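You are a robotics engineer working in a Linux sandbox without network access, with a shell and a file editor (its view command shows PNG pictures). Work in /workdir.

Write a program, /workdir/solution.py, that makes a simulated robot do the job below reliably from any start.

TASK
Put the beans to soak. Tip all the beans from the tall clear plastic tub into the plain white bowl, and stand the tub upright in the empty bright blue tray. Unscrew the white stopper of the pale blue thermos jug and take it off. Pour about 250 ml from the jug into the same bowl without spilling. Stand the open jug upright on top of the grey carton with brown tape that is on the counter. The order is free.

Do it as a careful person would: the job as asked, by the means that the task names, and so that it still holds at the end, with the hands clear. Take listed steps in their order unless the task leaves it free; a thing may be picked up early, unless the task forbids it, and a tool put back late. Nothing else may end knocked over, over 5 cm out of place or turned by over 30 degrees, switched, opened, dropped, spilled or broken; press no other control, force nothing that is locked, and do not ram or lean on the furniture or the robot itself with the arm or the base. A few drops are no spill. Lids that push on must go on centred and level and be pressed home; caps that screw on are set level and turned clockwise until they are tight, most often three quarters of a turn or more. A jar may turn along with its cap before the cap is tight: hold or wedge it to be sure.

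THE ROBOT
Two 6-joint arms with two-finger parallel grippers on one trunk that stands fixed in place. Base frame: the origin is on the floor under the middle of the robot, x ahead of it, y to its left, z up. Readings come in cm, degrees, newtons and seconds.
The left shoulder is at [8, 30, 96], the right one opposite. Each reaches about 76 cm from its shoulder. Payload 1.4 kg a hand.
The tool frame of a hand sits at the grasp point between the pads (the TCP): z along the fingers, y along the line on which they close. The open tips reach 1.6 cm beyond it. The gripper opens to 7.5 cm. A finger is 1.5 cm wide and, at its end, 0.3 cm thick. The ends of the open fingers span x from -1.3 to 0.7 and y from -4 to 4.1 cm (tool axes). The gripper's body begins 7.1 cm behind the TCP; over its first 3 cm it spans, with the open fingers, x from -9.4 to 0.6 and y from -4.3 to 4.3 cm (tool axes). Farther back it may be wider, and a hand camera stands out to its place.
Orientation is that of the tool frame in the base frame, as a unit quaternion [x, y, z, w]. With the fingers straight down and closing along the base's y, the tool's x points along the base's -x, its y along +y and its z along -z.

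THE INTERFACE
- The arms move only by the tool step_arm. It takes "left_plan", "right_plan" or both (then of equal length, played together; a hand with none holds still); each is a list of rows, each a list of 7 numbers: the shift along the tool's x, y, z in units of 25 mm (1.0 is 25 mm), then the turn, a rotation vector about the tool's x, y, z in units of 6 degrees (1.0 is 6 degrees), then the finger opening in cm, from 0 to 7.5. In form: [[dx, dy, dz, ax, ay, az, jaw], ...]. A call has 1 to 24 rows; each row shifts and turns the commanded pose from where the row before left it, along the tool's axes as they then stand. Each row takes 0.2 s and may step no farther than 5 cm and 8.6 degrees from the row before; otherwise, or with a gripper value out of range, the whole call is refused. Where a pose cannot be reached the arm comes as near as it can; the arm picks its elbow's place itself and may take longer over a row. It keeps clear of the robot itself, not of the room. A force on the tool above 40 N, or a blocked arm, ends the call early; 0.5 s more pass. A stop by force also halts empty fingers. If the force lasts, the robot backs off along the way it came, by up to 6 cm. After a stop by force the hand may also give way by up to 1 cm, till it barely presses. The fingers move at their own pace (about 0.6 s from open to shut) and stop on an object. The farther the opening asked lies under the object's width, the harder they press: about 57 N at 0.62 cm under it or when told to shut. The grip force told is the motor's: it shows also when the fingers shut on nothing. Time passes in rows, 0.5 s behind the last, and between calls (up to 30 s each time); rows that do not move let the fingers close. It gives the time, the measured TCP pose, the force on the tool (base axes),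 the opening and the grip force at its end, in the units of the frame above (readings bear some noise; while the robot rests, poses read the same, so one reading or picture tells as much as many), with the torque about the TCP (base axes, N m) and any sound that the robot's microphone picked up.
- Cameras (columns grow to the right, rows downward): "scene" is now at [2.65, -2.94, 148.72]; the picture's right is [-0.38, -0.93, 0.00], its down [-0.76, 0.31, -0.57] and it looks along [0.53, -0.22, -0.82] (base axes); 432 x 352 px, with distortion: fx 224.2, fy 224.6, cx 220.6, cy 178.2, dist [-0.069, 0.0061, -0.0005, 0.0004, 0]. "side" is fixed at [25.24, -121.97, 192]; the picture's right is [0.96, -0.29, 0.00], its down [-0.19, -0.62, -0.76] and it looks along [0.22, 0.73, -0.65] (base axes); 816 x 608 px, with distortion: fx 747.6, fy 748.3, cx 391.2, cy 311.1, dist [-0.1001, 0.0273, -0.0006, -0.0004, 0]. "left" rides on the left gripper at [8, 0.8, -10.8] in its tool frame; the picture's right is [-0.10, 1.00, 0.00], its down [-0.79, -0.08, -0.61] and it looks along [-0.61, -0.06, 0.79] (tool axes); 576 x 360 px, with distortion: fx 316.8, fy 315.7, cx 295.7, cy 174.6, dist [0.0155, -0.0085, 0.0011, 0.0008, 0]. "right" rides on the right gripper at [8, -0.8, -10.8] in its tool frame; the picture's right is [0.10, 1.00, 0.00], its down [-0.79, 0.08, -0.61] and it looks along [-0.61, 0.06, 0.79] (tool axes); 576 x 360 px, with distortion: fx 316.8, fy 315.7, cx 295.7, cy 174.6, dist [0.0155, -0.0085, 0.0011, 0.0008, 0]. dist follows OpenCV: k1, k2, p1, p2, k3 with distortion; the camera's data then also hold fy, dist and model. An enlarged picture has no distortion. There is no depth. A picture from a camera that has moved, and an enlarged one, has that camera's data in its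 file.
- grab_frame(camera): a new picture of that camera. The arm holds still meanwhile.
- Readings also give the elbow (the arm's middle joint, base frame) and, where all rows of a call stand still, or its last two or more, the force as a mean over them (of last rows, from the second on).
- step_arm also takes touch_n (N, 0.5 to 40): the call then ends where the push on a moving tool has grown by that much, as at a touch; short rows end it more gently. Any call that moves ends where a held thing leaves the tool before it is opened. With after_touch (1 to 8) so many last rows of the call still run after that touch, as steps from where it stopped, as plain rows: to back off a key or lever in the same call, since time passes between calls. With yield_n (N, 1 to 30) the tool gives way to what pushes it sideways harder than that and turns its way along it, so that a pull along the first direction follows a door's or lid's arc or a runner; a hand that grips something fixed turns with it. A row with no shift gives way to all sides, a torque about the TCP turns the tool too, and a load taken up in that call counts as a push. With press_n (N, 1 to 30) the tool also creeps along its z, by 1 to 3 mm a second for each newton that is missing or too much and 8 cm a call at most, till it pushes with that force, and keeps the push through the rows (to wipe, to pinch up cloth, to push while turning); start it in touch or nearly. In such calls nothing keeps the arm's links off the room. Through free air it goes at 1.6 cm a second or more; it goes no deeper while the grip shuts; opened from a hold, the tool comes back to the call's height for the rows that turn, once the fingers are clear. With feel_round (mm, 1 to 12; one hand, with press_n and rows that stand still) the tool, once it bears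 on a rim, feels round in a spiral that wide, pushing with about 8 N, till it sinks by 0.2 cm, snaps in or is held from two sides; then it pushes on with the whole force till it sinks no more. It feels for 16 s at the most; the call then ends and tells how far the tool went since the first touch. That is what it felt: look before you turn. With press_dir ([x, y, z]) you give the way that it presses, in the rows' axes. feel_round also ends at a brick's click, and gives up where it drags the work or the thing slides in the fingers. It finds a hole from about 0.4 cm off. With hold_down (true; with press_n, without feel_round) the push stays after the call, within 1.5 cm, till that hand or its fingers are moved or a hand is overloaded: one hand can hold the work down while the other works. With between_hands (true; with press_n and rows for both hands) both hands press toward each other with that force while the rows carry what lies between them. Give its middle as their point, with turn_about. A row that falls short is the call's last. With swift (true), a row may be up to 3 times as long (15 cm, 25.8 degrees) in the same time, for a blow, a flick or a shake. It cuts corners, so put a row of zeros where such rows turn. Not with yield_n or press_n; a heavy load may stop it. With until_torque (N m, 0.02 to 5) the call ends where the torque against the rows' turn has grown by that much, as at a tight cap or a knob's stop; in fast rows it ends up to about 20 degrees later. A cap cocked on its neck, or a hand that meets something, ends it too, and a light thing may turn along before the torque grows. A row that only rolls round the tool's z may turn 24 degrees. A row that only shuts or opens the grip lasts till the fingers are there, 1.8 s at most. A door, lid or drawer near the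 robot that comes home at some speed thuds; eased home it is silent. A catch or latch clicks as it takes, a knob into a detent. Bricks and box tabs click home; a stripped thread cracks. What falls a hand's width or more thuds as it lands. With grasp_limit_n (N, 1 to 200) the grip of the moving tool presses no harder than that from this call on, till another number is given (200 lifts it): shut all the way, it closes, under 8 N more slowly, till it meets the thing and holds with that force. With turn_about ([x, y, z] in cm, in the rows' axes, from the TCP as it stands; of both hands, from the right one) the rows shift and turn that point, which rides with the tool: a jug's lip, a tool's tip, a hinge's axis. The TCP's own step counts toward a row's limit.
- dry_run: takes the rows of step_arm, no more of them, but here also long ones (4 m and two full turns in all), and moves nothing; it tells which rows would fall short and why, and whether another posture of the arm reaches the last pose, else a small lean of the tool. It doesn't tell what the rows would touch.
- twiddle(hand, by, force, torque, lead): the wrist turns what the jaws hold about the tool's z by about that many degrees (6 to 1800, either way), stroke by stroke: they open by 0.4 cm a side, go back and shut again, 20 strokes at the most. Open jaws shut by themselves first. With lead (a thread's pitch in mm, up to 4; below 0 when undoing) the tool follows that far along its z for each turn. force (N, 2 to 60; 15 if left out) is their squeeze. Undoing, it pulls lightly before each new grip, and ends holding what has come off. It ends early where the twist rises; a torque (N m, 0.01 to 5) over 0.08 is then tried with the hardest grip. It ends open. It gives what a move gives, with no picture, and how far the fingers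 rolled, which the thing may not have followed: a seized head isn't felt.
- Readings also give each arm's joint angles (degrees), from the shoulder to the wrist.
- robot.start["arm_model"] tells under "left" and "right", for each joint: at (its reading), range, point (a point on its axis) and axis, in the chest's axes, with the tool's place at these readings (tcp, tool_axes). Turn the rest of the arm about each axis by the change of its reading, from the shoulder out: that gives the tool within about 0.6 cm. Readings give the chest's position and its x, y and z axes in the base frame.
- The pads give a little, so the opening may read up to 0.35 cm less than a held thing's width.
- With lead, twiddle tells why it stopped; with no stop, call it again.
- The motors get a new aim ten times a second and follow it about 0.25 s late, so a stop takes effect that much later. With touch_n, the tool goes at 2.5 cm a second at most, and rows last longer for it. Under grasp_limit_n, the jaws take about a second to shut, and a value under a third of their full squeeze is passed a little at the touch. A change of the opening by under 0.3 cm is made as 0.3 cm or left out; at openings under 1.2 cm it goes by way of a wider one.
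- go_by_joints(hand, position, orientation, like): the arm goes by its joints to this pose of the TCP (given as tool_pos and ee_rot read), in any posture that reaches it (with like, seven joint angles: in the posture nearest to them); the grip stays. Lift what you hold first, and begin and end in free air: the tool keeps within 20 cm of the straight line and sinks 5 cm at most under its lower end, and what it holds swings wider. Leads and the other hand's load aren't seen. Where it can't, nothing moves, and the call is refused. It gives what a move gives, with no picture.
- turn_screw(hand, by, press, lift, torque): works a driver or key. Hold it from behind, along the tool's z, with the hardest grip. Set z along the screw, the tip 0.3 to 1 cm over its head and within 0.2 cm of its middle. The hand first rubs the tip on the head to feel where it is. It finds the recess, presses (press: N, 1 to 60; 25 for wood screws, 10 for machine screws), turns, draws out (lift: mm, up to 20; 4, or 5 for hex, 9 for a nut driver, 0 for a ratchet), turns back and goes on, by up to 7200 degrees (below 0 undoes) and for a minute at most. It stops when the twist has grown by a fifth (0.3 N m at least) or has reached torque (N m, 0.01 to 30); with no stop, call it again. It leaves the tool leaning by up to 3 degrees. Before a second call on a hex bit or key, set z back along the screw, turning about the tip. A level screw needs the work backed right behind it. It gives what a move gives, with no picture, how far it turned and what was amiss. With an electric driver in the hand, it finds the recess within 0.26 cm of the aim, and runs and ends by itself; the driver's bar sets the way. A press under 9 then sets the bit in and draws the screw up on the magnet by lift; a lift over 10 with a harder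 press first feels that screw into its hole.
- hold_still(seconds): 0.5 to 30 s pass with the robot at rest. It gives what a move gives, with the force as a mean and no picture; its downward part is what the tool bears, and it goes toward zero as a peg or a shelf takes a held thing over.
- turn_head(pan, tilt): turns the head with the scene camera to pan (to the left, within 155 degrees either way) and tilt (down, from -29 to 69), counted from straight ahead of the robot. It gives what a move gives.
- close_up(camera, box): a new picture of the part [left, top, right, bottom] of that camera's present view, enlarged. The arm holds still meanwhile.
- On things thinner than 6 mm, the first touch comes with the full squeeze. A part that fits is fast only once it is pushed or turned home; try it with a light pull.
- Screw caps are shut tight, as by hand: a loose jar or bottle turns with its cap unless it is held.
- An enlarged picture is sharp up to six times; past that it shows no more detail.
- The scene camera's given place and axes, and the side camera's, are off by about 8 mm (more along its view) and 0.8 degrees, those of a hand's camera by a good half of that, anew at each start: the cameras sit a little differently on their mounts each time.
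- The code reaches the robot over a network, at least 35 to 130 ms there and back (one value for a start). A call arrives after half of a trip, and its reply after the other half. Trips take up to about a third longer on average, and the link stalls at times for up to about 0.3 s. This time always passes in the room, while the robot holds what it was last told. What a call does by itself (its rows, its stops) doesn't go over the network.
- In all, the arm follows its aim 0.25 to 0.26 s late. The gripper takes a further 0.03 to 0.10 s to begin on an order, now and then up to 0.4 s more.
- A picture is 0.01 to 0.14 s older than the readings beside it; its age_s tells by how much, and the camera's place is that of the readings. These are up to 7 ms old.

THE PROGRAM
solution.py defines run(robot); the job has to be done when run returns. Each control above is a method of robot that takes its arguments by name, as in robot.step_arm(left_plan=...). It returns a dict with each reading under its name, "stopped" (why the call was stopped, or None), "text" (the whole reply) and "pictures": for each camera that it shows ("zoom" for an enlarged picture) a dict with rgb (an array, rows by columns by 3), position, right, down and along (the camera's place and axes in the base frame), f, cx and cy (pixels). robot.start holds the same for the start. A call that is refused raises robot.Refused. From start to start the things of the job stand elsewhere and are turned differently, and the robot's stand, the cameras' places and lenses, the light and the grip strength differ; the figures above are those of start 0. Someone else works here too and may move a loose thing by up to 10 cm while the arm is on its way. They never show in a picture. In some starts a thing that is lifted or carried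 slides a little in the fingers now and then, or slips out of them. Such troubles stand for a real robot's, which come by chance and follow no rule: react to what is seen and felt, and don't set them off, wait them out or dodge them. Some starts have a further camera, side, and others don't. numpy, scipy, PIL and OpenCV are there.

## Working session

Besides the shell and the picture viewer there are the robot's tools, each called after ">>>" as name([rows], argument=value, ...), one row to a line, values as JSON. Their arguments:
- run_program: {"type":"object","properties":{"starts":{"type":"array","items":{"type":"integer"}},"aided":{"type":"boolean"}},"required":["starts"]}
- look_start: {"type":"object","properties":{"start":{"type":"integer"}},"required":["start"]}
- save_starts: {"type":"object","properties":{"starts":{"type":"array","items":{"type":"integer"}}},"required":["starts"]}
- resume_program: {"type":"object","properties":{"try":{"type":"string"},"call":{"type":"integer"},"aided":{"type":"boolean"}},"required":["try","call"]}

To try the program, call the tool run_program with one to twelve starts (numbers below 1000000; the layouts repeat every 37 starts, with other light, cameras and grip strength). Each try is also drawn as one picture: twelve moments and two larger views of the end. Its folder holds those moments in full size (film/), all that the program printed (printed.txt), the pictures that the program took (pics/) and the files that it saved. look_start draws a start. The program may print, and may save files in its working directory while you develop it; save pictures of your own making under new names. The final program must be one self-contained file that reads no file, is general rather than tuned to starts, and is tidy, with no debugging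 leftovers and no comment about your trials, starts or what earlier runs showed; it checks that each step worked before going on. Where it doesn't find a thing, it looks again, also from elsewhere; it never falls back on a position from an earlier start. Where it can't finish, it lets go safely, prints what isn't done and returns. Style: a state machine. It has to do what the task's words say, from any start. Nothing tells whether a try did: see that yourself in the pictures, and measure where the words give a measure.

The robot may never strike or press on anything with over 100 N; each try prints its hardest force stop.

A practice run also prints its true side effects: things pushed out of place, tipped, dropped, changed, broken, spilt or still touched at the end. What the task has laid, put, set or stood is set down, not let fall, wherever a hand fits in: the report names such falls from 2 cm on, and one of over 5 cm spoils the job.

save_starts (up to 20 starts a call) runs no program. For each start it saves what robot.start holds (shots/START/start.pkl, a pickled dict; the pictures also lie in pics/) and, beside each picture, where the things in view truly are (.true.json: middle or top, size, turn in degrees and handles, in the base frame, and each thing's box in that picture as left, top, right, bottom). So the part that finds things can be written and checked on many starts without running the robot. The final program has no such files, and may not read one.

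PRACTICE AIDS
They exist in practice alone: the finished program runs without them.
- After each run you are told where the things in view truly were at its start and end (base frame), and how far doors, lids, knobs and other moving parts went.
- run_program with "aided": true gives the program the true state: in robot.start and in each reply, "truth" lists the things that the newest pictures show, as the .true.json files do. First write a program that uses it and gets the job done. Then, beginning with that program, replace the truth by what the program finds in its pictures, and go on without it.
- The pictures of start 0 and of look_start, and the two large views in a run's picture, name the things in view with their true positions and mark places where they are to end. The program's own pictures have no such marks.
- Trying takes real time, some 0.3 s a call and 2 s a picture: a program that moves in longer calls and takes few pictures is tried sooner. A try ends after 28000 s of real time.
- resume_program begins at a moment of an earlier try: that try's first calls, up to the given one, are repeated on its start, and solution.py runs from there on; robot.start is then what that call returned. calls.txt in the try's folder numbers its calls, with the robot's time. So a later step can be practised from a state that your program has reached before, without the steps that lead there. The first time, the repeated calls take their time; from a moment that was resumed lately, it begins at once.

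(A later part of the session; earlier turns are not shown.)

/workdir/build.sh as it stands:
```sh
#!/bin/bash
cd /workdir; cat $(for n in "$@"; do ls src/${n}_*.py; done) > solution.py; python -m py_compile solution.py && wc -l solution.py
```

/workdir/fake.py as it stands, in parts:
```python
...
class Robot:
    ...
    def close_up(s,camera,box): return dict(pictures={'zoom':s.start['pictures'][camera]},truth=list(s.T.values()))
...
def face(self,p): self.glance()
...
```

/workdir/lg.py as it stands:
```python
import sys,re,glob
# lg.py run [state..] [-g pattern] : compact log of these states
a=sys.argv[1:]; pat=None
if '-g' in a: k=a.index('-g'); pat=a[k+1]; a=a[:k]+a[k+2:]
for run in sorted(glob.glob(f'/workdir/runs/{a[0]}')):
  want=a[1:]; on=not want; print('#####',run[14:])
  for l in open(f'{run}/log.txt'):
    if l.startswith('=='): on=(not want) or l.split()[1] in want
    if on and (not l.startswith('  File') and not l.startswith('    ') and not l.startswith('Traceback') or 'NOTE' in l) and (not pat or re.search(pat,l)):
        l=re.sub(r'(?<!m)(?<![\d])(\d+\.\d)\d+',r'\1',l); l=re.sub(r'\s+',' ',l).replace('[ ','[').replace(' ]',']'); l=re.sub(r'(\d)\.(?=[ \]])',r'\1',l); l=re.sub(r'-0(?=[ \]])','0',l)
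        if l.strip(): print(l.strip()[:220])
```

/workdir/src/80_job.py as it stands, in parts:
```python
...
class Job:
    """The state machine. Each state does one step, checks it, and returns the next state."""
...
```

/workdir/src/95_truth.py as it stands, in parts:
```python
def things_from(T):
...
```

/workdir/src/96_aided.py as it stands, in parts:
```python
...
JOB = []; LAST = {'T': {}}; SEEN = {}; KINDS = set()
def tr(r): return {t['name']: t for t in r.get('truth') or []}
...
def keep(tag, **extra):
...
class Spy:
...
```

View /tmp/m.png

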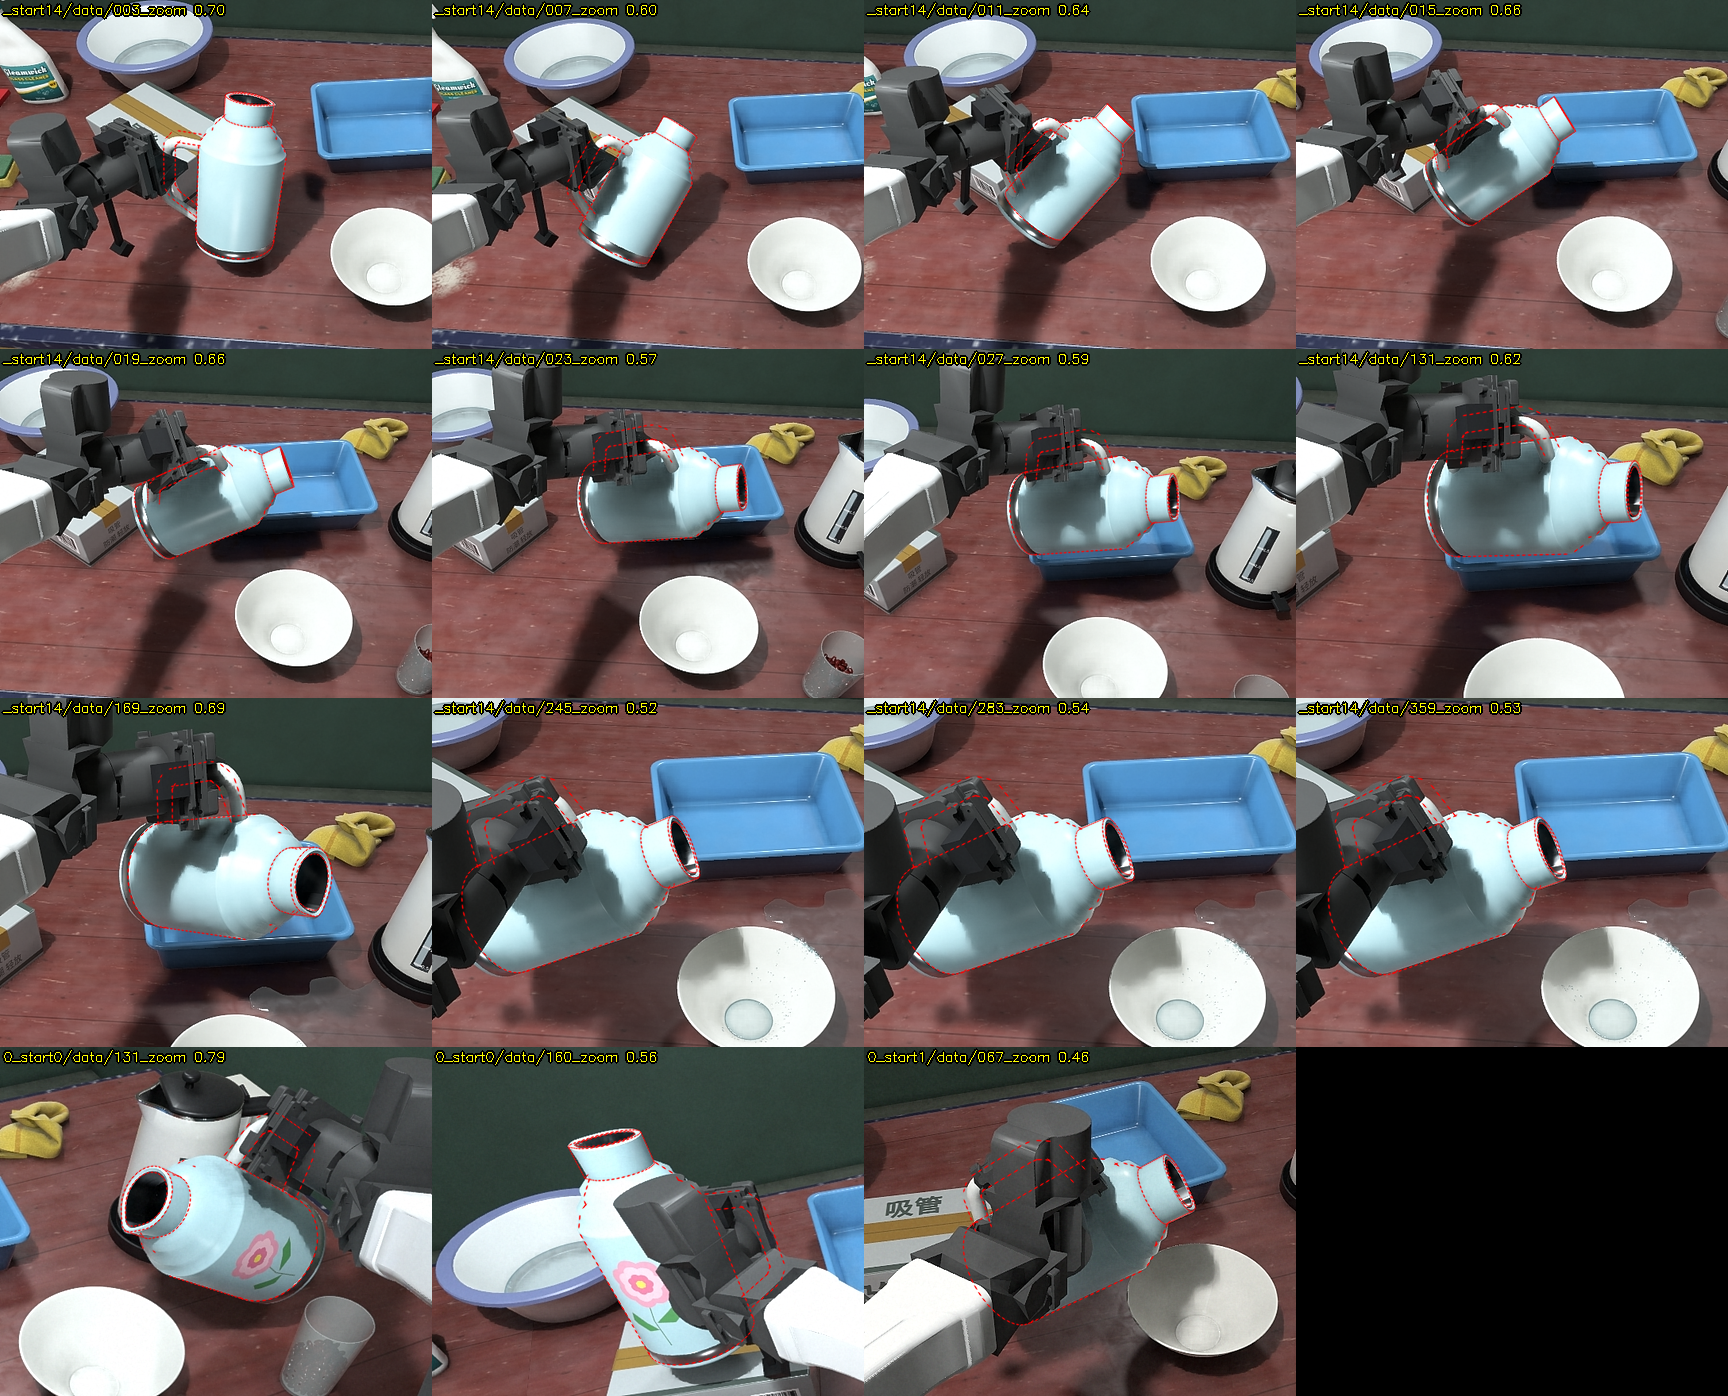

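```bash
cd /workdir; for s in 1 8 29 7 3; do echo "## $s"; grep "MOVED" runs/020_start$s/log.txt | cut -c1-120 | head -8; done; python lg.py '020_start[18]' place_tub | grep -v inspect | cut -c1-150 | head -50
```

```text
## 1
     MOVED 217 blue tray [ 87.9 -25.4  85.3] -> [ 87.9 -25.4  88.7] t 0
     MOVED 348 bean tub [ 50.7 -47.7  90.5] -> [ 51.5 -48.2  90.5] t 0
     MOVED 348 large preserved egg [49.7 81.2 92.5] -> [49.3 75.8 92.5] t 0
     MOVED 360 large preserved egg [49.3 75.8 92.5] -> [49.7 81.2 92.5] t 0
     MOVED 429 small preserved egg [53.7 71.7 87.2] -> [48.5 76.8 87.2] t 0
## 8
     MOVED 2 small preserved egg [53.7 66.6 87.2] -> [48.3 76.7 87.2] t 0
     MOVED 111 blue tray [ 79.  -39.   85.3] -> [ 79.  -39.   88.7] t 0
     MOVED 113 thermos jug [39.7 -5.2 97.1] -> [40.7 -4.9 97.1] t 0
     MOVED 115 thermos jug [40.7 -4.9 97.1] -> [41.3 -4.7 97.1] t 0
     MOVED 235 small preserved egg [48.3 76.7 87.2] -> [53.7 66.6 87.2] t 0
     MOVED 246 large preserved egg [55.  65.3 92.5] -> [48.8 60.4 92.5] t 0
     MOVED 246 small preserved egg [53.7 66.6 87.2] -> [48.3 76.7 87.2] t 0
     MOVED 247 large preserved egg [48.8 60.4 92.5] -> [55.  65.3 92.5] t 0
## 29
     MOVED 38 thermos jug [42.4 21.4 97.1] -> [42.5 20.8 97.1] t 0
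     MOVED 42 thermos jug [42.5 20.8 97.1] -> [42.5 19.5 97.1] t 0
     MOVED 44 blue tray [ 79.7 -11.4  85.3] -> [ 79.7 -11.4  88.7] t 0
     MOVED 44 thermos jug [42.5 19.5 97.1] -> [42.3 17.7 97.1] t 0
     MOVED 134 thermos jug [41.9 17.1 97.1] -> [42.2 16.6 97.1] t 0
     MOVED 139 thermos jug [42.2 16.6 97.1] -> [42.1 15.2 97.1] t 0
     MOVED 141 thermos jug [42.1 15.2 97.1] -> [41.7 14.4 97.1] t 0
     MOVED 449 bean tub [ 39.4 -42.5  90.5] -> [ 39.7 -43.   90.5] t 0
## 7
     MOVED 415 blue tray [ 87.2 -15.1  85.3] -> [ 87.2 -15.1  88.7] t 0
## 3
     MOVED 2 large preserved egg [48.8 75.4 92.5] -> [49.3 80.8 92.5] t 0
     MOVED 190 thermos jug [40.7  9.1 97.1] -> [40.9  8.6 97.1] t 0
     MOVED 193 thermos jug [40.9  8.6 97.1] -> [40.7  7.6 97.1] t 0
     MOVED 334 large preserved egg [49.3 80.8 92.5] -> [48.8 75.4 92.5] t 0
     MOVED 335 large preserved egg [48.8 75.4 92.5] -> [49.3 80.8 92.5] t 0
     MOVED 407 blue tray [ 86.  -20.9  85.3] -> [ 86.  -20.9  88.7] t 0
     MOVED 548 bean tub [ 43.8 -58.6  90.5] -> [ 44.7 -59.7  90.5] t 0
     MOVED 550 bean tub [ 44.7 -59.7  90.5] -> [ 45.4 -60.3  90.5] t 1
##### 020_start1
== place_tub 379 t366 real 2462
[386 375] r travel at [77.6 -23.6 103.6] err [-0.5 -0.1 1.2] [-1 -1 0] W 0.3 op 7.2
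[388 377] r settle at [78.1 -23.6 102.8] err [0.1 0 0.3] [0 0 0] W 0.3 op 7.2
#154 sight tub m0.58 off [0.1 -0.1 0.3] rot [0 1 1] bias [0 -1.9 1.4] tub [79.5, -25.4, 101.2] y-143 t25
[395 380] r glide at [79 -23.5 96.9] err [0.1 0 0.3] [0 -1 1] W 0.3 op 7.2
[401 387] r land at [80.3 -23.6 93.1] err [0 0 0] [0 0 0] W 0.0 op 7.2
[402 387] r relax at [80.3 -23.6 93.1] err [0 0 0] [0 0 0] W 0.0 op 7.2
[403 389] r set_jaw at [80.3 -23.6 93.1] err [0 0 0] [0 0 0] W 0.0 op 7.4
[404 390] r glide at [77.8 -23.8 92.6] err [0 0 -0.9] [0 1 0] W 0.0 op 7.4
[405 391] r glide at [74.3 -23.9 95.1] err [0.1 0 -1] [0 1 0] W 0.0 op 7.4
[407 398] r travel at [15.3 -62.2 112.2] err [0.3 -0.2 0.2] [-1 0 0] W 0.0 op 7.4
[408 399] r hop at [14.9 -62 112] err [-0.1 0 0] [0 0 0] W 0.0 op 7.4
#160 beans_in_bowl True m0.94 tilt 120.0/120.3
##### 020_start8
== place_tub 454 t422 real 2398
[461 432] r travel at [76.3 -34.8 103.2] err [-0.1 0.2 0.6] [0 -1 0] W 0.3 op 7.0
[462 433] r settle at [76.4 -35 102.7] err [0 0 0.1] [0 0 0] W 0.3 op 7.0
#183 sight tub m0.62 off [0.2 -0.1 0.3] rot [0 1 -1] bias [-2 0.3 0.8] tub [75.0, -33.9, 100.3] y-113 t12 stopper [38.6, 34.3, 87.3] y162 t0
standing tray [83.4 -32.6 85] 78
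!! SETBACK place_tub the tray has been moved
== place_tub 468 t433 real 2433
[474 441] r travel at [75.7 -34.1 102] err [-0.3 -0.4 -0.3] [0 1 0] W 0.3 op 7.0
[475 441] r settle at [75.9 -33.8 102.3] err [0 0 0.1] [0 0 0] W 0.3 op 7.0
#194 sight tub m0.60 off [0 0 0] rot [0 0 0] bias [-2 0.3 0.8] tub [74.5, -33.0, 99.9] y-111 t13 stopper [38.6, 34.3, 87.3] y162 t0
[482 445] r glide at [77.3 -33.9 96.8] err [0.2 -0.1 0.4] [0 -1 0] W 0.3 op 7.0
[486 449] r land at [78.4 -33.9 93.3] err [0 0 0] [0 0 0] W 0.0 op 7.0
[487 450] r relax at [78.4 -34 93.3] err [0 0 0] [0 0 0] W 0.0 op 7.0
[488 451] r set_jaw at [78.4 -34 93.3] err [0 -0.1 0] [0 0 0] W 0.0 op 7.4
[489 452] r glide at [75.8 -33.8 93] err [-0.1 -0.1 -0.8] [0 1 0] W 0.0 op 7.4
[490 454] r glide at [72.9 -33.6 95.8] err [0.5 -0.2 -0.5] [0 0 0] W 0.0 op 7.4
[491 459] r travel at [15.1 -62.1 112.2] err [0.1 -0.1 0.2] [0 0 0] W 0.0 op 7.4
[492 460] r hop at [14.9 -61.9 112.3] err [-0.1 0.1 0.3] [0 0 0] W 0.0 op 7.4
#200 beans_in_bowl True m0.92 tilt 120.0/119.5
```

```bash
cd /workdir; python lg.py '020_start*' take_tub tip_beans -g 'sight|set_jaw|SETB' | cut -c1-130 | sed 's/bias \[[^]]*\]//; s/stopper.*//' | awk '/^#####/{n=0} {if(n++<9)print}'
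```

```text
##### 020_start0
#196 sight tub m0.61 off [0.4 0.9 0.3] rot [3 1 -1]  tub [39.2, -58.2, 90.5] y23 t0
#197 sight tub m0.60 off [0.1 -0.3 0.2] rot [2 0 -2]  tub [39.2, -58.2, 90.5] y23 t0
#198 sight tub m0.55 off [0.2 0.2 0.1] rot [2 0 1]  tub [39.5, -58.6, 90.6] y29 t1
[540 496] r set_jaw at [38.8 -59 92] err [0.1 -0.1 0.1] [0 0 0] W 0.0 op 7.1
#199 sight tub m0.56 off [0 0.1 0] rot [2 0 -2]  tub [39.6, -58.4, 94.8] y30 t2
#200 sight tub m0.57 off [0.2 -0.1 0.1] rot [-3 -3 -2]  tub [47.5, -41.8, 103.9] y164 t35
##### 020_start1
#136 sight tub m0.58 off [-0.1 -1.1 1.9] rot [-3 -3 -2]  tub [50.7, -47.7, 90.5] y-157 t0 
#137 sight tub m0.46 off [0.1 -0.1 -0.1] rot [-3 0 -4]  tub [50.7, -47.7, 90.5] y-157 t0 
#138 sight tub m0.53 off [0.8 -0.2 -0.4] rot [-3 -3 -1]  tub [51.5, -48.3, 90.5] y-174 t0 
#139 sight tub m0.57 off [0.1 -0.3 -0.1] rot [-3 -3 5]  tub [51.5, -48.6, 90.5] y-176 t0 
[354 322] r set_jaw at [51.1 -47.2 92] err [-0.1 -0.1 -0.1] [0 1 0] W 0.0 op 7.2
#140 sight tub m0.53 off [0.3 0.2 0.2] rot [-2 -2 2]  tub [51.3, -48.7, 94.5] y-177 t1 
#141 sight tub m0.61 off [-0.2 -0.1 -0.1] rot [-1 -1 -1]  tub [49.2, -18.6, 104.5] y157 t35
##### 020_start11
#137 sight tub m0.61 off [-0.3 -0.5 1.2] rot [-2 -2 1]  tub [41.9, -42.1, 90.5] y-65 t0 
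#138 sight tub m0.52 off [0.1 -0.2 0] rot [-2 -1 -1]  tub [41.9, -42.1, 90.5] y-65 t0 
#139 sight tub m0.50 off [-0.4 0 -0.5] rot [-2 -2 2]  tub [42.0, -42.2, 90.5] y-68 t0 
#140 sight tub m0.54 off [-0.1 0.1 0] rot [-2 -3 3]  tub [42.0, -42.3, 90.5] y-68 t0 
[388 350] r set_jaw at [42.7 -42.5 92.1] err [0 0 0.1] [0 0 0] W 0.0 op 7.1
#141 sight tub m0.52 off [0.2 -0.1 0.1] rot [-2 -1 -1]  tub [41.7, -42.3, 94.8] y-68 t1 
#142 sight tub m0.59 off [-0.2 0 -0.1] rot [1 -2 -1]  tub [49.2, -7.0, 103.9] y-57 t36 
##### 020_start14
#426 sight tub m0.52 off [1.8 1.7 -1] rot [-1 4 1]  tub [37.0, -28.8, 90.5] y117 t0 
#427 sight tub m0.64 off [-0.8 -1.1 0.1] rot [-1 3 1]  tub [37.0, -28.7, 90.5] y117 t0 
#428 sight tub m0.68 off [0.9 -0.1 -0.1] rot [-2 2 -2]  tub [37.8, -27.6, 90.5] y134 t0 
#429 sight tub m0.66 off [0.1 -0.1 0.1] rot [-2 2 -1]  tub [37.8, -27.6, 90.5] y134 t0 
[988 771] r set_jaw at [37.4 -29.2 92] err [-0.1 0 0.1] [0 0 0] W 0.0 op 7.2
#430 sight tub m0.55 off [-0.1 -0.1 -2.3] rot [-1 0 1]  tub [37.7, -27.4, 92.8] y129 t2 
#431 sight tub m0.49 off [0.1 0.1 -0.2] rot [-2 -2 -2]  tub [39.6, 1.4, 102.6] y45 t36
##### 020_start2
#126 sight tub m0.58 off [-0.1 1.5 -0.6] rot [-1 3 2]  tub [38.5, -46.5, 90.5] y23 t0 
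#127 sight tub m0.64 off [-0.1 0 0.5] rot [-1 2 -1]  tub [38.5, -46.5, 90.5] y23 t0 
#128 sight tub m0.59 off [-0.2 0.1 0.1] rot [-1 1 0]  tub [38.6, -46.5, 90.5] y23 t0 
[339 306] r set_jaw at [39.4 -48.1 91.9] err [0 0.1 0] [0 0 0] W 0.0 op 7.2
#129 sight tub m0.58 off [0.2 -0.1 0.3] rot [-1 3 -2]  tub [38.5, -46.5, 94.9] y22 t2 
#130 sight tub m0.54 off [0 -0.1 -0.2] rot [0 -2 1]  tub [43.2, -36.2, 103.3] y75 t30 
##### 020_start21
#199 sight tub m0.49 off [0.9 -1.2 0.4] rot [0 1 -5]  tub [48.6, -14.5, 90.5] y-82 t0
#200 sight tub m0.51 off [-0.5 -0.2 0] rot [-1 0 3]  tub [48.6, -14.5, 90.5] y-82 t0
#201 sight tub m0.54 off [-0.1 0.1 -0.2] rot [0 0 -2]  tub [48.9, -14.8, 90.5] y-89 t0
[212 106] l set_jaw at [49.6 -13.9 92.5] err [0.1 0 0.3] [0 0 0] W 0.0 op 7.2
#202 sight tub m0.52 off [0.1 0 0.1] rot [0 -1 3]  tub [48.8, -14.8, 94.0] y-89 t1
#203 sight tub m0.61 off [-0.1 0 -0.1] rot [2 -2 3]  tub [51.7, 19.2, 104.0] y-133 t35 
##### 020_start29
#194 sight tub m0.51 off [0 -1.6 1.4] rot [2 -2 -4]  tub [39.4, -42.5, 90.5] y-29 t0 
#195 sight tub m0.54 off [0 -0.3 0.2] rot [2 -2 -1]  tub [39.4, -42.5, 90.5] y-29 t0 
#196 sight tub m0.54 off [0.3 0 -0.3] rot [2 -3 0]  tub [39.7, -43.0, 90.5] y-20 t0 
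#197 sight tub m0.55 off [0 0 0] rot [2 -4 0]  tub [39.7, -43.0, 90.5] y-19 t0 
[453 398] r set_jaw at [40.7 -42.1 92.3] err [-0.1 0 0.2] [0 0 0] W 0.0 op 7.2
#198 sight tub m0.54 off [0.2 0 0.2] rot [2 -3 -1]  tub [39.7, -42.9, 94.9] y-19 t1 
#199 sight tub m0.53 off [0.4 0.1 -0.1] rot [-1 0 -2]  tub [48.0, -22.6, 104.2] y130 t32 
##### 020_start3
#227 sight tub m0.58 off [-0.7 -1.1 1.6] rot [-6 -1 0]  tub [43.8, -58.6, 90.5] y7 t0 
#228 sight tub m0.64 off [0 -0.3 -0.2] rot [-6 -2 1]  tub [43.8, -58.6, 90.5] y7 t0 
#229 sight tub m0.54 off [0.9 -0.2 -0.3] rot [-6 -2 2]  tub [44.7, -59.7, 90.5] y-7 t0 
#230 sight tub m0.56 off [0.9 -0.2 0] rot [-6 -2 -1]  tub [45.4, -60.3, 90.5] y-8 t1 
[553 459] r set_jaw at [45.2 -58.7 92.1] err [0.2 -0.1 0.1] [0 0 0] W 0.0 op 7.3
#231 sight tub m0.61 off [1 -0.3 0.1] rot [-3 -3 -2]  tub [46.0, -60.9, 94.5] y-11 t3 
#232 sight tub m0.54 off [1.1 0 -0.2] rot [1 -8 1]  tub [45.7, -35.3, 104.2] y78 t22 
##### 020_start4
#132 sight tub m0.48 off [-0.5 0 0] rot [-3 1 1]  tub [35.2, -48.1, 90.5] y-16 t0 
#133 sight tub m0.56 off [-0.5 0.3 0] rot [-3 1 -2]  tub [35.2, -48.1, 90.5] y-16 t0 
#134 sight tub m0.54 off [0.7 -0.3 -0.1] rot [-2 0 0]  tub [35.2, -49.3, 90.5] y-31 t0 
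#135 sight tub m0.57 off [0.1 -0.1 0] rot [-2 0 -2]  tub [35.3, -49.4, 90.5] y-34 t0 
[356 337] r set_jaw at [35.6 -49.4 92.2] err [0.1 0 0.2] [0 0 0] W 0.0 op 7.2
#136 sight tub m0.57 off [0.4 0 0.4] rot [-2 2 -1]  tub [35.1, -49.4, 95.0] y-34 t0 
#137 sight tub m0.52 off [0 -0.2 -0.1] rot [1 -4 2]  tub [46.9, -27.8, 103.3] y113 t33 
##### 020_start5
#162 sight tub m0.56 off [-0.2 0.7 1.7] rot [5 -3 0]  tub [37.6, -44.5, 90.5] y175 t0 
#163 sight tub m0.57 off [0.2 -0.4 -0.1] rot [5 -3 -3]  tub [37.6, -44.5, 90.5] y175 t0 
#164 sight tub m0.54 off [1.3 0.2 -0.3] rot [4 -4 1]  tub [38.5, -46.1, 90.5] y-160 t0 
#165 sight tub m0.55 off [0.6 0.1 -0.1] rot [4 -4 -1]  tub [38.8, -46.6, 90.5] y-151 t1 
[467 429] r set_jaw at [37.7 -45.2 92.1] err [0 0 0.1] [0 0 0] W 0.0 op 7.3
#166 sight tub m0.58 off [0.1 0.2 0] rot [3 -4 4]  tub [38.9, -46.7, 94.9] y-147 t1 
#167 sight tub m0.56 off [0.4 -0.1 0] rot [1 0 2]  tub [53.2, -23.0, 103.5] y-2 t34
##### 020_start7
#165 sight tub m0.67 off [-0.3 -0.8 2.4] rot [-2 -3 1]  tub [44.5, -52.6, 90.5] y-109 t0 
#166 sight tub m0.59 off [-0.2 -0.3 -0.3] rot [-2 -4 3]  tub [44.5, -52.6, 90.5] y-109 t0 
#167 sight tub m0.58 off [0 -0.1 -0.4] rot [-2 -4 -1]  tub [44.8, -52.7, 90.5] y-104 t0 
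[406 366] r set_jaw at [45.2 -52.4 92.4] err [0 0 0] [0 0 0] W 0.0 op 7.2
#168 sight tub m0.55 off [0.4 0.1 0.3] rot [-1 -2 -3]  tub [44.7, -52.6, 94.6] y-104 t1 
#169 sight tub m0.59 off [0 -0.1 0] rot [-1 -1 1]  tub [50.7, -29.4, 104.6] y3 t34 
##### 020_start8
#166 sight tub m0.62 off [0.4 -1.7 0.4] rot [-1 1 0]  tub [41.6, -70.0, 90.5] y145 t0 
#167 sight tub m0.63 off [0.2 -0.1 0.3] rot [0 0 -2]  tub [41.6, -70.0, 90.5] y145 t0 
#168 sight tub m0.58 off [-0.3 -0.2 0] rot [0 -2 0]  tub [41.6, -70.0, 90.5] y145 t0 
[429 376] r set_jaw at [42.7 -71.6 92] err [0 -0.1 0] [0 0 0] W 0.0 op 7.1
#169 sight tub m0.52 off [0.4 0.3 0.4] rot [0 2 2]  tub [41.8, -70.0, 94.6] y146 t1 
#170 sight tub m0.58 off [-0.2 -0.1 -0.1] rot [0 -2 1]  tub [45.7, -24.0, 103.5] y-174 t32 
```

```bash
cd /workdir; python lg.py '020_start8' place_tub -g 'inspect|stand' | cut -c1-140 | head -14; python lg.py '020_start7' unscrew -g 'inspect|stand' | cut -c1-140 | head; for s in 29 8; do python lg.py "020_start$s" survey review turn_jug hold_jug -g 'inspect jug|standing jug|sight (handle|knob)|==' | cut -c1-170 | sed 's/stopper.*//' | awk '/== review/{r++} r<4' | head -42; done
```

```text
##### 020_start8
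#178 inspect tray m0.82 [80.4 -40.3 85.2] y0 t1.3 guess [0 0.1 0.2] t0.0 true [79 -39 85] y0 tNone
#180 inspect tray m0.83 [80.3 -40.3 85.3] y0 t1.3 guess [0 0.2 0.3] t0.0 true [79 -39 85] y0 tNone
#181 inspect tray m0.54 [70.6 -41 84.4] y1 t3.1 guess [-0.7 -0.6 -0.6] t0.0 true [79 -39 85] y0 tNone
#182 inspect tray m0.41 [93.3 -41.5 85.6] y80 t3.3 guess [-0.5 0.5 0.6] t0.0 true [79 -39 85] y0 tNone
#184 inspect tray m0.34 [81 -40.5 84.9] y0 t1.7 guess [0.7 0 -0.1] t0.0 true [79 -39 85] y0 t0
#186 inspect tray m0.46 [82.5 -32.1 85.7] y78 t1.2 guess [-2.3 -2.2 0.7] t0.0 true [79 -39 85] y0 t0
#187 inspect tray m0.35 [80.2 -35.9 85.2] y-5 t2.4 guess [-0.2 4.5 0.2] t0.0 true [79 -39 85] y0 t0
#188 inspect tray m0.24 [71.5 -35.8 85.5] y149 t0.3 guess [-1.3 1.7 0.5] t0.0 true [79 -39 85] y0 t0
standing tray [83.4 -32.6 85] 78
#189 inspect tray m0.45 [82.9 -32.3 85.5] y78 t0.8 guess [-0.5 0.3 0.5] t0.0 true [79 -39 85] y0 t0
#191 inspect tray m0.39 [80 -20.9 85.8] y-8 t2.2 guess [-0.4 -0.3 0.8] t0.0 true [79 -39 85] y0 t0
#192 inspect tray m0.44 [85 -32.2 84] y82 t1.7 guess [0.1 0.4 -1] t0.0 true [79 -39 85] y0 t0
#193 inspect tray m0.35 [80.9 -35.5 84.8] y-2 t2.1 guess [0.5 4.6 -0.2] t0.0 true [79 -39 85] y0 t0
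##### 020_start7
#60 inspect jug m0.60 [44.3 8.9 84.7] y-113 t1.3 guess [0.1 0 -0.3] t0.0 true [43.1 8.7 85] y-111 t0
#62 inspect jug m0.65 [44.2 8.9 84.9] y-177 t1.4 guess [0.1 0 -0.2] t0.9 true [43.1 8.7 85] y-111 t0
#63 inspect jug m0.59 [44.5 9 84.1] y-114 t2.0 guess [-2.2 -1.1 2.7] t2.3 true [43.1 8.7 85] y-111 t0
standing jug [44.4 9.1 85] -177
##### 020_start29
== survey 4 t15 real 25
#2 inspect jug m0.76 [40.5 20.8 86.5] y-141 t2.3 guess [0 0 0.1] t1.9 true [39.8 19.9 85] y-150 t0
#3 inspect jug m0.41 [82 -42.8 82.9] y109 t2.1 guess [0.7 -0.2 -0.5] t1.7 true [39.8 19.9 85] y-150 t0
#4 inspect jug m0.25 [52.3 30.8 82.5] y-75 t1.0 guess [0.1 0 0.1] t0.6 true [39.8 19.9 85] y-150 t0
standing jug [41.2 20.8 85] -141
== turn_jug 27 t24 real 75
== hold_jug 27 t24 real 75
#23 inspect jug m0.76 [41.3 20.7 85.3] y-140 t1.9 guess [0.1 -0.1 0.3] t0.0 true [39.8 19.9 85] y-150 t0
#25 inspect jug m0.74 [41.2 20.7 85.4] y-134 t2.0 guess [0 0 -0.1] t1.9 true [39.8 19.9 85] y-150 t0
#26 inspect jug m0.26 [53.8 31 80.6] y-85 t1.8 guess [1 0.7 -0.8] t1.4 true [39.8 19.9 85] y-150 t0
#27 sight handle m0.49 off [1.6 -2.3 0.1] rot [5 0 -5] bias [0 0 0] jug [42.4, 21.4, 97.1] y30 t0 
#28 sight handle m0.52 off [0.2 0.1 -0.1] rot [6 -2 -7] bias [-0.8 -2.7 0.1] jug [42.4, 21.4, 97.1] y30 t0 
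#29 sight handle m0.39 off [1.1 -0.3 -0.2] rot [5 -1 -5] bias [-0.6 -2.8 0.1] jug [42.5, 20.7, 97.1] y26 t0 
#30 sight handle m0.43 off [1.7 -1 0] rot [5 -5 1] bias [-0.1 -3.8 -0.1] jug [42.5, 19.5, 97.1] y21 t0 
== review 63 t70 real 213
#52 inspect jug m0.77 [40.4 17.2 85.6] y-148 t2.3 guess [-0.2 -0.1 0.4] t1.7 true [39 16.5 85] y-168 t0
#53 inspect jug m0.25 [53 26.6 80.9] y74 t1.9 guess [1 0.7 -1.1] t1.8 true [39 16.5 85] y-168 t0
standing jug [40.4 17.3 85] -148
== turn_jug 86 t70 real 264
== hold_jug 86 t70 real 264
#59 inspect jug m0.76 [40.5 17.3 85.5] y-147 t2.1 guess [0.1 -0.1 0.5] t0.0 true [39 16.5 85] y-168 t0
#61 inspect jug m0.76 [40.4 17.2 85.6] y-160 t2.3 guess [0 0 0.3] t1.4 true [39 16.5 85] y-168 t0
#62 inspect jug m0.24 [52.8 26.4 81.1] y-93 t1.8 guess [0.7 0.3 -0.3] t0.7 true [39 16.5 85] y-168 t0
#63 inspect jug m0.32 [35.7 30.1 87.9] y-137 t2.0 guess [-0.1 -0.1 0.5] t1.0 true [39 16.5 85] y-168 t0
#64 sight handle m0.45 off [3.6 -2.9 0.1] rot [5 -5 -7] bias [0 0 0] jug [41.9, 17.1, 97.1] y12 t0 
== review 100 t97 real 329
#81 inspect jug m0.76 [40.5 17.3 85.4] y-160 t1.8 guess [0 0 0] t1.7 true [39 16.5 85] y-168 t0
#82 inspect jug m0.23 [52.6 26.2 81.6] y74 t1.7 guess [0.5 0.3 -0.4] t1.9 true [39 16.5 85] y-168 t0
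standing jug [40.4 17.3 85] -160
== turn_jug 123 t97 real 374
== hold_jug 123 t97 real 374
#88 inspect jug m0.77 [40.5 17.2 85.4] y-160 t1.8 guess [0.1 -0.1 0.4] t0.0 true [39 16.5 85] y-168 t0
#90 inspect jug m0.77 [40.5 17.2 85.4] y-160 t2.0 guess [0 0 0.1] t1.6 true [39 16.5 85] y-168 t0
#91 inspect jug m0.44 [40.9 17.5 83.7] y-79 t1.9 guess [-4.1 -3.2 2.3] t1.3 true [39 16.5 85] y-168 t0
#92 sight handle m0.55 off [1.8 -1.5 0.7] rot [6 -4 -3] bias [0 0 0] jug [41.9, 17.1, 97.1] y12 t0 
#93 sight handle m0.54 off [0.2 -0.4 -0.3] rot [6 -4 -7] bias [-0.8 -2.2 0.7] jug [41.9, 17.1, 97.1] y12 t0 
#94 sight handle m0.40 off [1.6 0 -0.3] rot [5 -4 -4] bias [-1.1 -2.5 0.4] jug [42.3, 16.4, 97.1] y6 t0 
#95 sight handle m0.35 off [0.8 -1.1 -0.7] rot [3 -3 -5] bias [-0.5 -4 0.2] jug [42.1, 15.2, 97.1] y0 t0 
== review 417 t380 real 2344
#181 inspect jug m0.74 [76.5 14.7 93.7] y-66 t1.5 guess [0.8 0.1 -0.3] t0.7 true [74 13.8 94] y-68 t0
#182 inspect jug m0.63 [75.9 14.7 93.8] y37 t1.2 guess [-2.7 -0.3 1.5] t1.8 true [74 13.8 94] y-68 t0
##### 020_start8
== survey 4 t15 real 17
#2 inspect jug m0.67 [38.7 -8.5 85.3] y147 t2.1 guess [-0.1 0 0.3] t1.5 true [37.7 -7.3 85] y147 t0
#3 inspect jug m0.32 [51.4 -11.8 81.1] y159 t2.7 guess [-0.1 0.3 -2.9] t1.9 true [37.7 -7.3 85] y147 t0
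#4 inspect jug m0.29 [55.7 -7.1 82.6] y162 t0.2 guess [-0.1 0 -0.1] t0.2 true [37.7 -7.3 85] y147 t0
standing jug [38.8 -8.3 85] 147
== turn_jug 27 t24 real 57
#23 inspect jug m0.42 [39.4 -8.3 85] y148 t1.0 guess [0.5 0 0] t0.0 true [37.7 -7.3 85] y147 t0
#25 inspect jug m0.46 [39.4 -8.3 84.9] y166 t0.9 guess [0 0 0.1] t0.8 true [37.7 -7.3 85] y147 t0
#26 inspect jug m0.37 [40 -8.2 83.5] y13 t1.7 guess [-3 -0.4 2.1] t0.8 true [37.7 -7.3 85] y147 t0
#27 sight knob m0.55 off [-1.1 2.1 1.4] rot [-1 -2 -2] bias [0 0 0] jug [40.2, -8.9, 97.1] y-33 t0 
#28 sight knob m0.56 off [0.2 -0.2 0] rot [-1 -3 -3] bias [-1.5 1.9 1.4] jug [40.2, -8.9, 97.1] y-33 t0 
#29 sight knob m0.45 off [0 -0.3 -0.1] rot [-1 -3 0] bias [-1.3 1.7 1.5] jug [40.2, -8.9, 97.1] y-33 t0 
== review 77 t74 real 231
#46 inspect jug m0.64 [39.7 -3.8 85.2] y122 t2.0 guess [0 -0.1 0.2] t1.4 true [38 -2.7 85] y124 t0
#47 inspect jug m0.57 [39.9 -3.8 84.8] y122 t1.7 guess [-4.7 1 3.4] t3.1 true [38 -2.7 85] y124 t0
standing jug [39.4 -3.7 85] 122
== turn_jug 101 t74 real 294
== hold_jug 101 t74 real 294
#54 inspect jug m0.64 [39.6 -3.8 85.4] y122 t2.2 guess [0.2 -0.1 0.4] t0.0 true [38 -2.7 85] y124 t0
#56 inspect jug m0.65 [39.6 -3.8 85.5] y122 t2.3 guess [-0.1 0 0.4] t1.4 true [38 -2.7 85] y124 t0
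#57 inspect jug m0.62 [39.9 -3.8 84.8] y123 t1.9 guess [-4.2 0.9 3.4] t2.8 true [38 -2.7 85] y124 t0
#58 sight handle m0.53 off [-1 2.6 1.6] rot [-5 -4 -1] bias [0 0 0] jug [39.7, -5.2, 97.1] y-56 t0 
#59 sight handle m0.54 off [0.3 -0.1 0.2] rot [-5 -5 1] bias [-2.2 1.7 1.6] jug [39.7, -5.2, 97.1] y-56 t0 
#60 sight handle m0.50 off [1 -0.1 -0.3] rot [-5 -7 6] bias [-1.9 1.8 1.8] jug [40.1, -5.1, 97.1] y-53 t0 
#61 sight handle m0.50 off [1.1 0 0] rot [-5 -6 7] bias [-1 2.2 1.6] jug [40.7, -4.9, 97.1] y-49 t0 
== review 385 t353 real 2095
#148 inspect jug m0.70 [74.3 -12.2 93.6] y85 t1.5 guess [0.9 0.2 -0.4] t1.1 true [71.6 -11.1 94] y88 t0
#149 inspect jug m0.60 [76.4 -12.2 92.3] y21 t0.6 guess [-1 0 0.7] t1.6 true [71.6 -11.1 94] y88 t0
#150 inspect jug m0.70 [71.8 -12.1 94.2] y93 t1.9 guess [4.5 -1.1 -2.4] t1.6 true [71.6 -11.1 94] y88 t0
== review 493 t460 real 2578
```

```bash
cd /workdir; cat > src/97_exp.py <<'E'
def run(robot):
    job = Job(Spy(robot)); JOB.append(job)
    jug = things_from(tr(robot.start))['jug']
    job.eyes.face(jug.at + 15 * Z)
    job.eyes.close_up(jug.at + 13 * Z, 19.0); keep('zoom_all')
    job.eyes.close_up(jug.at + 23.5 * Z, 7.0); keep('zoom_neck')
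E
./build.sh 10 20 30 40 50 60 70 72 74 80 95 96 97
```

```text
1819 solution.py
```

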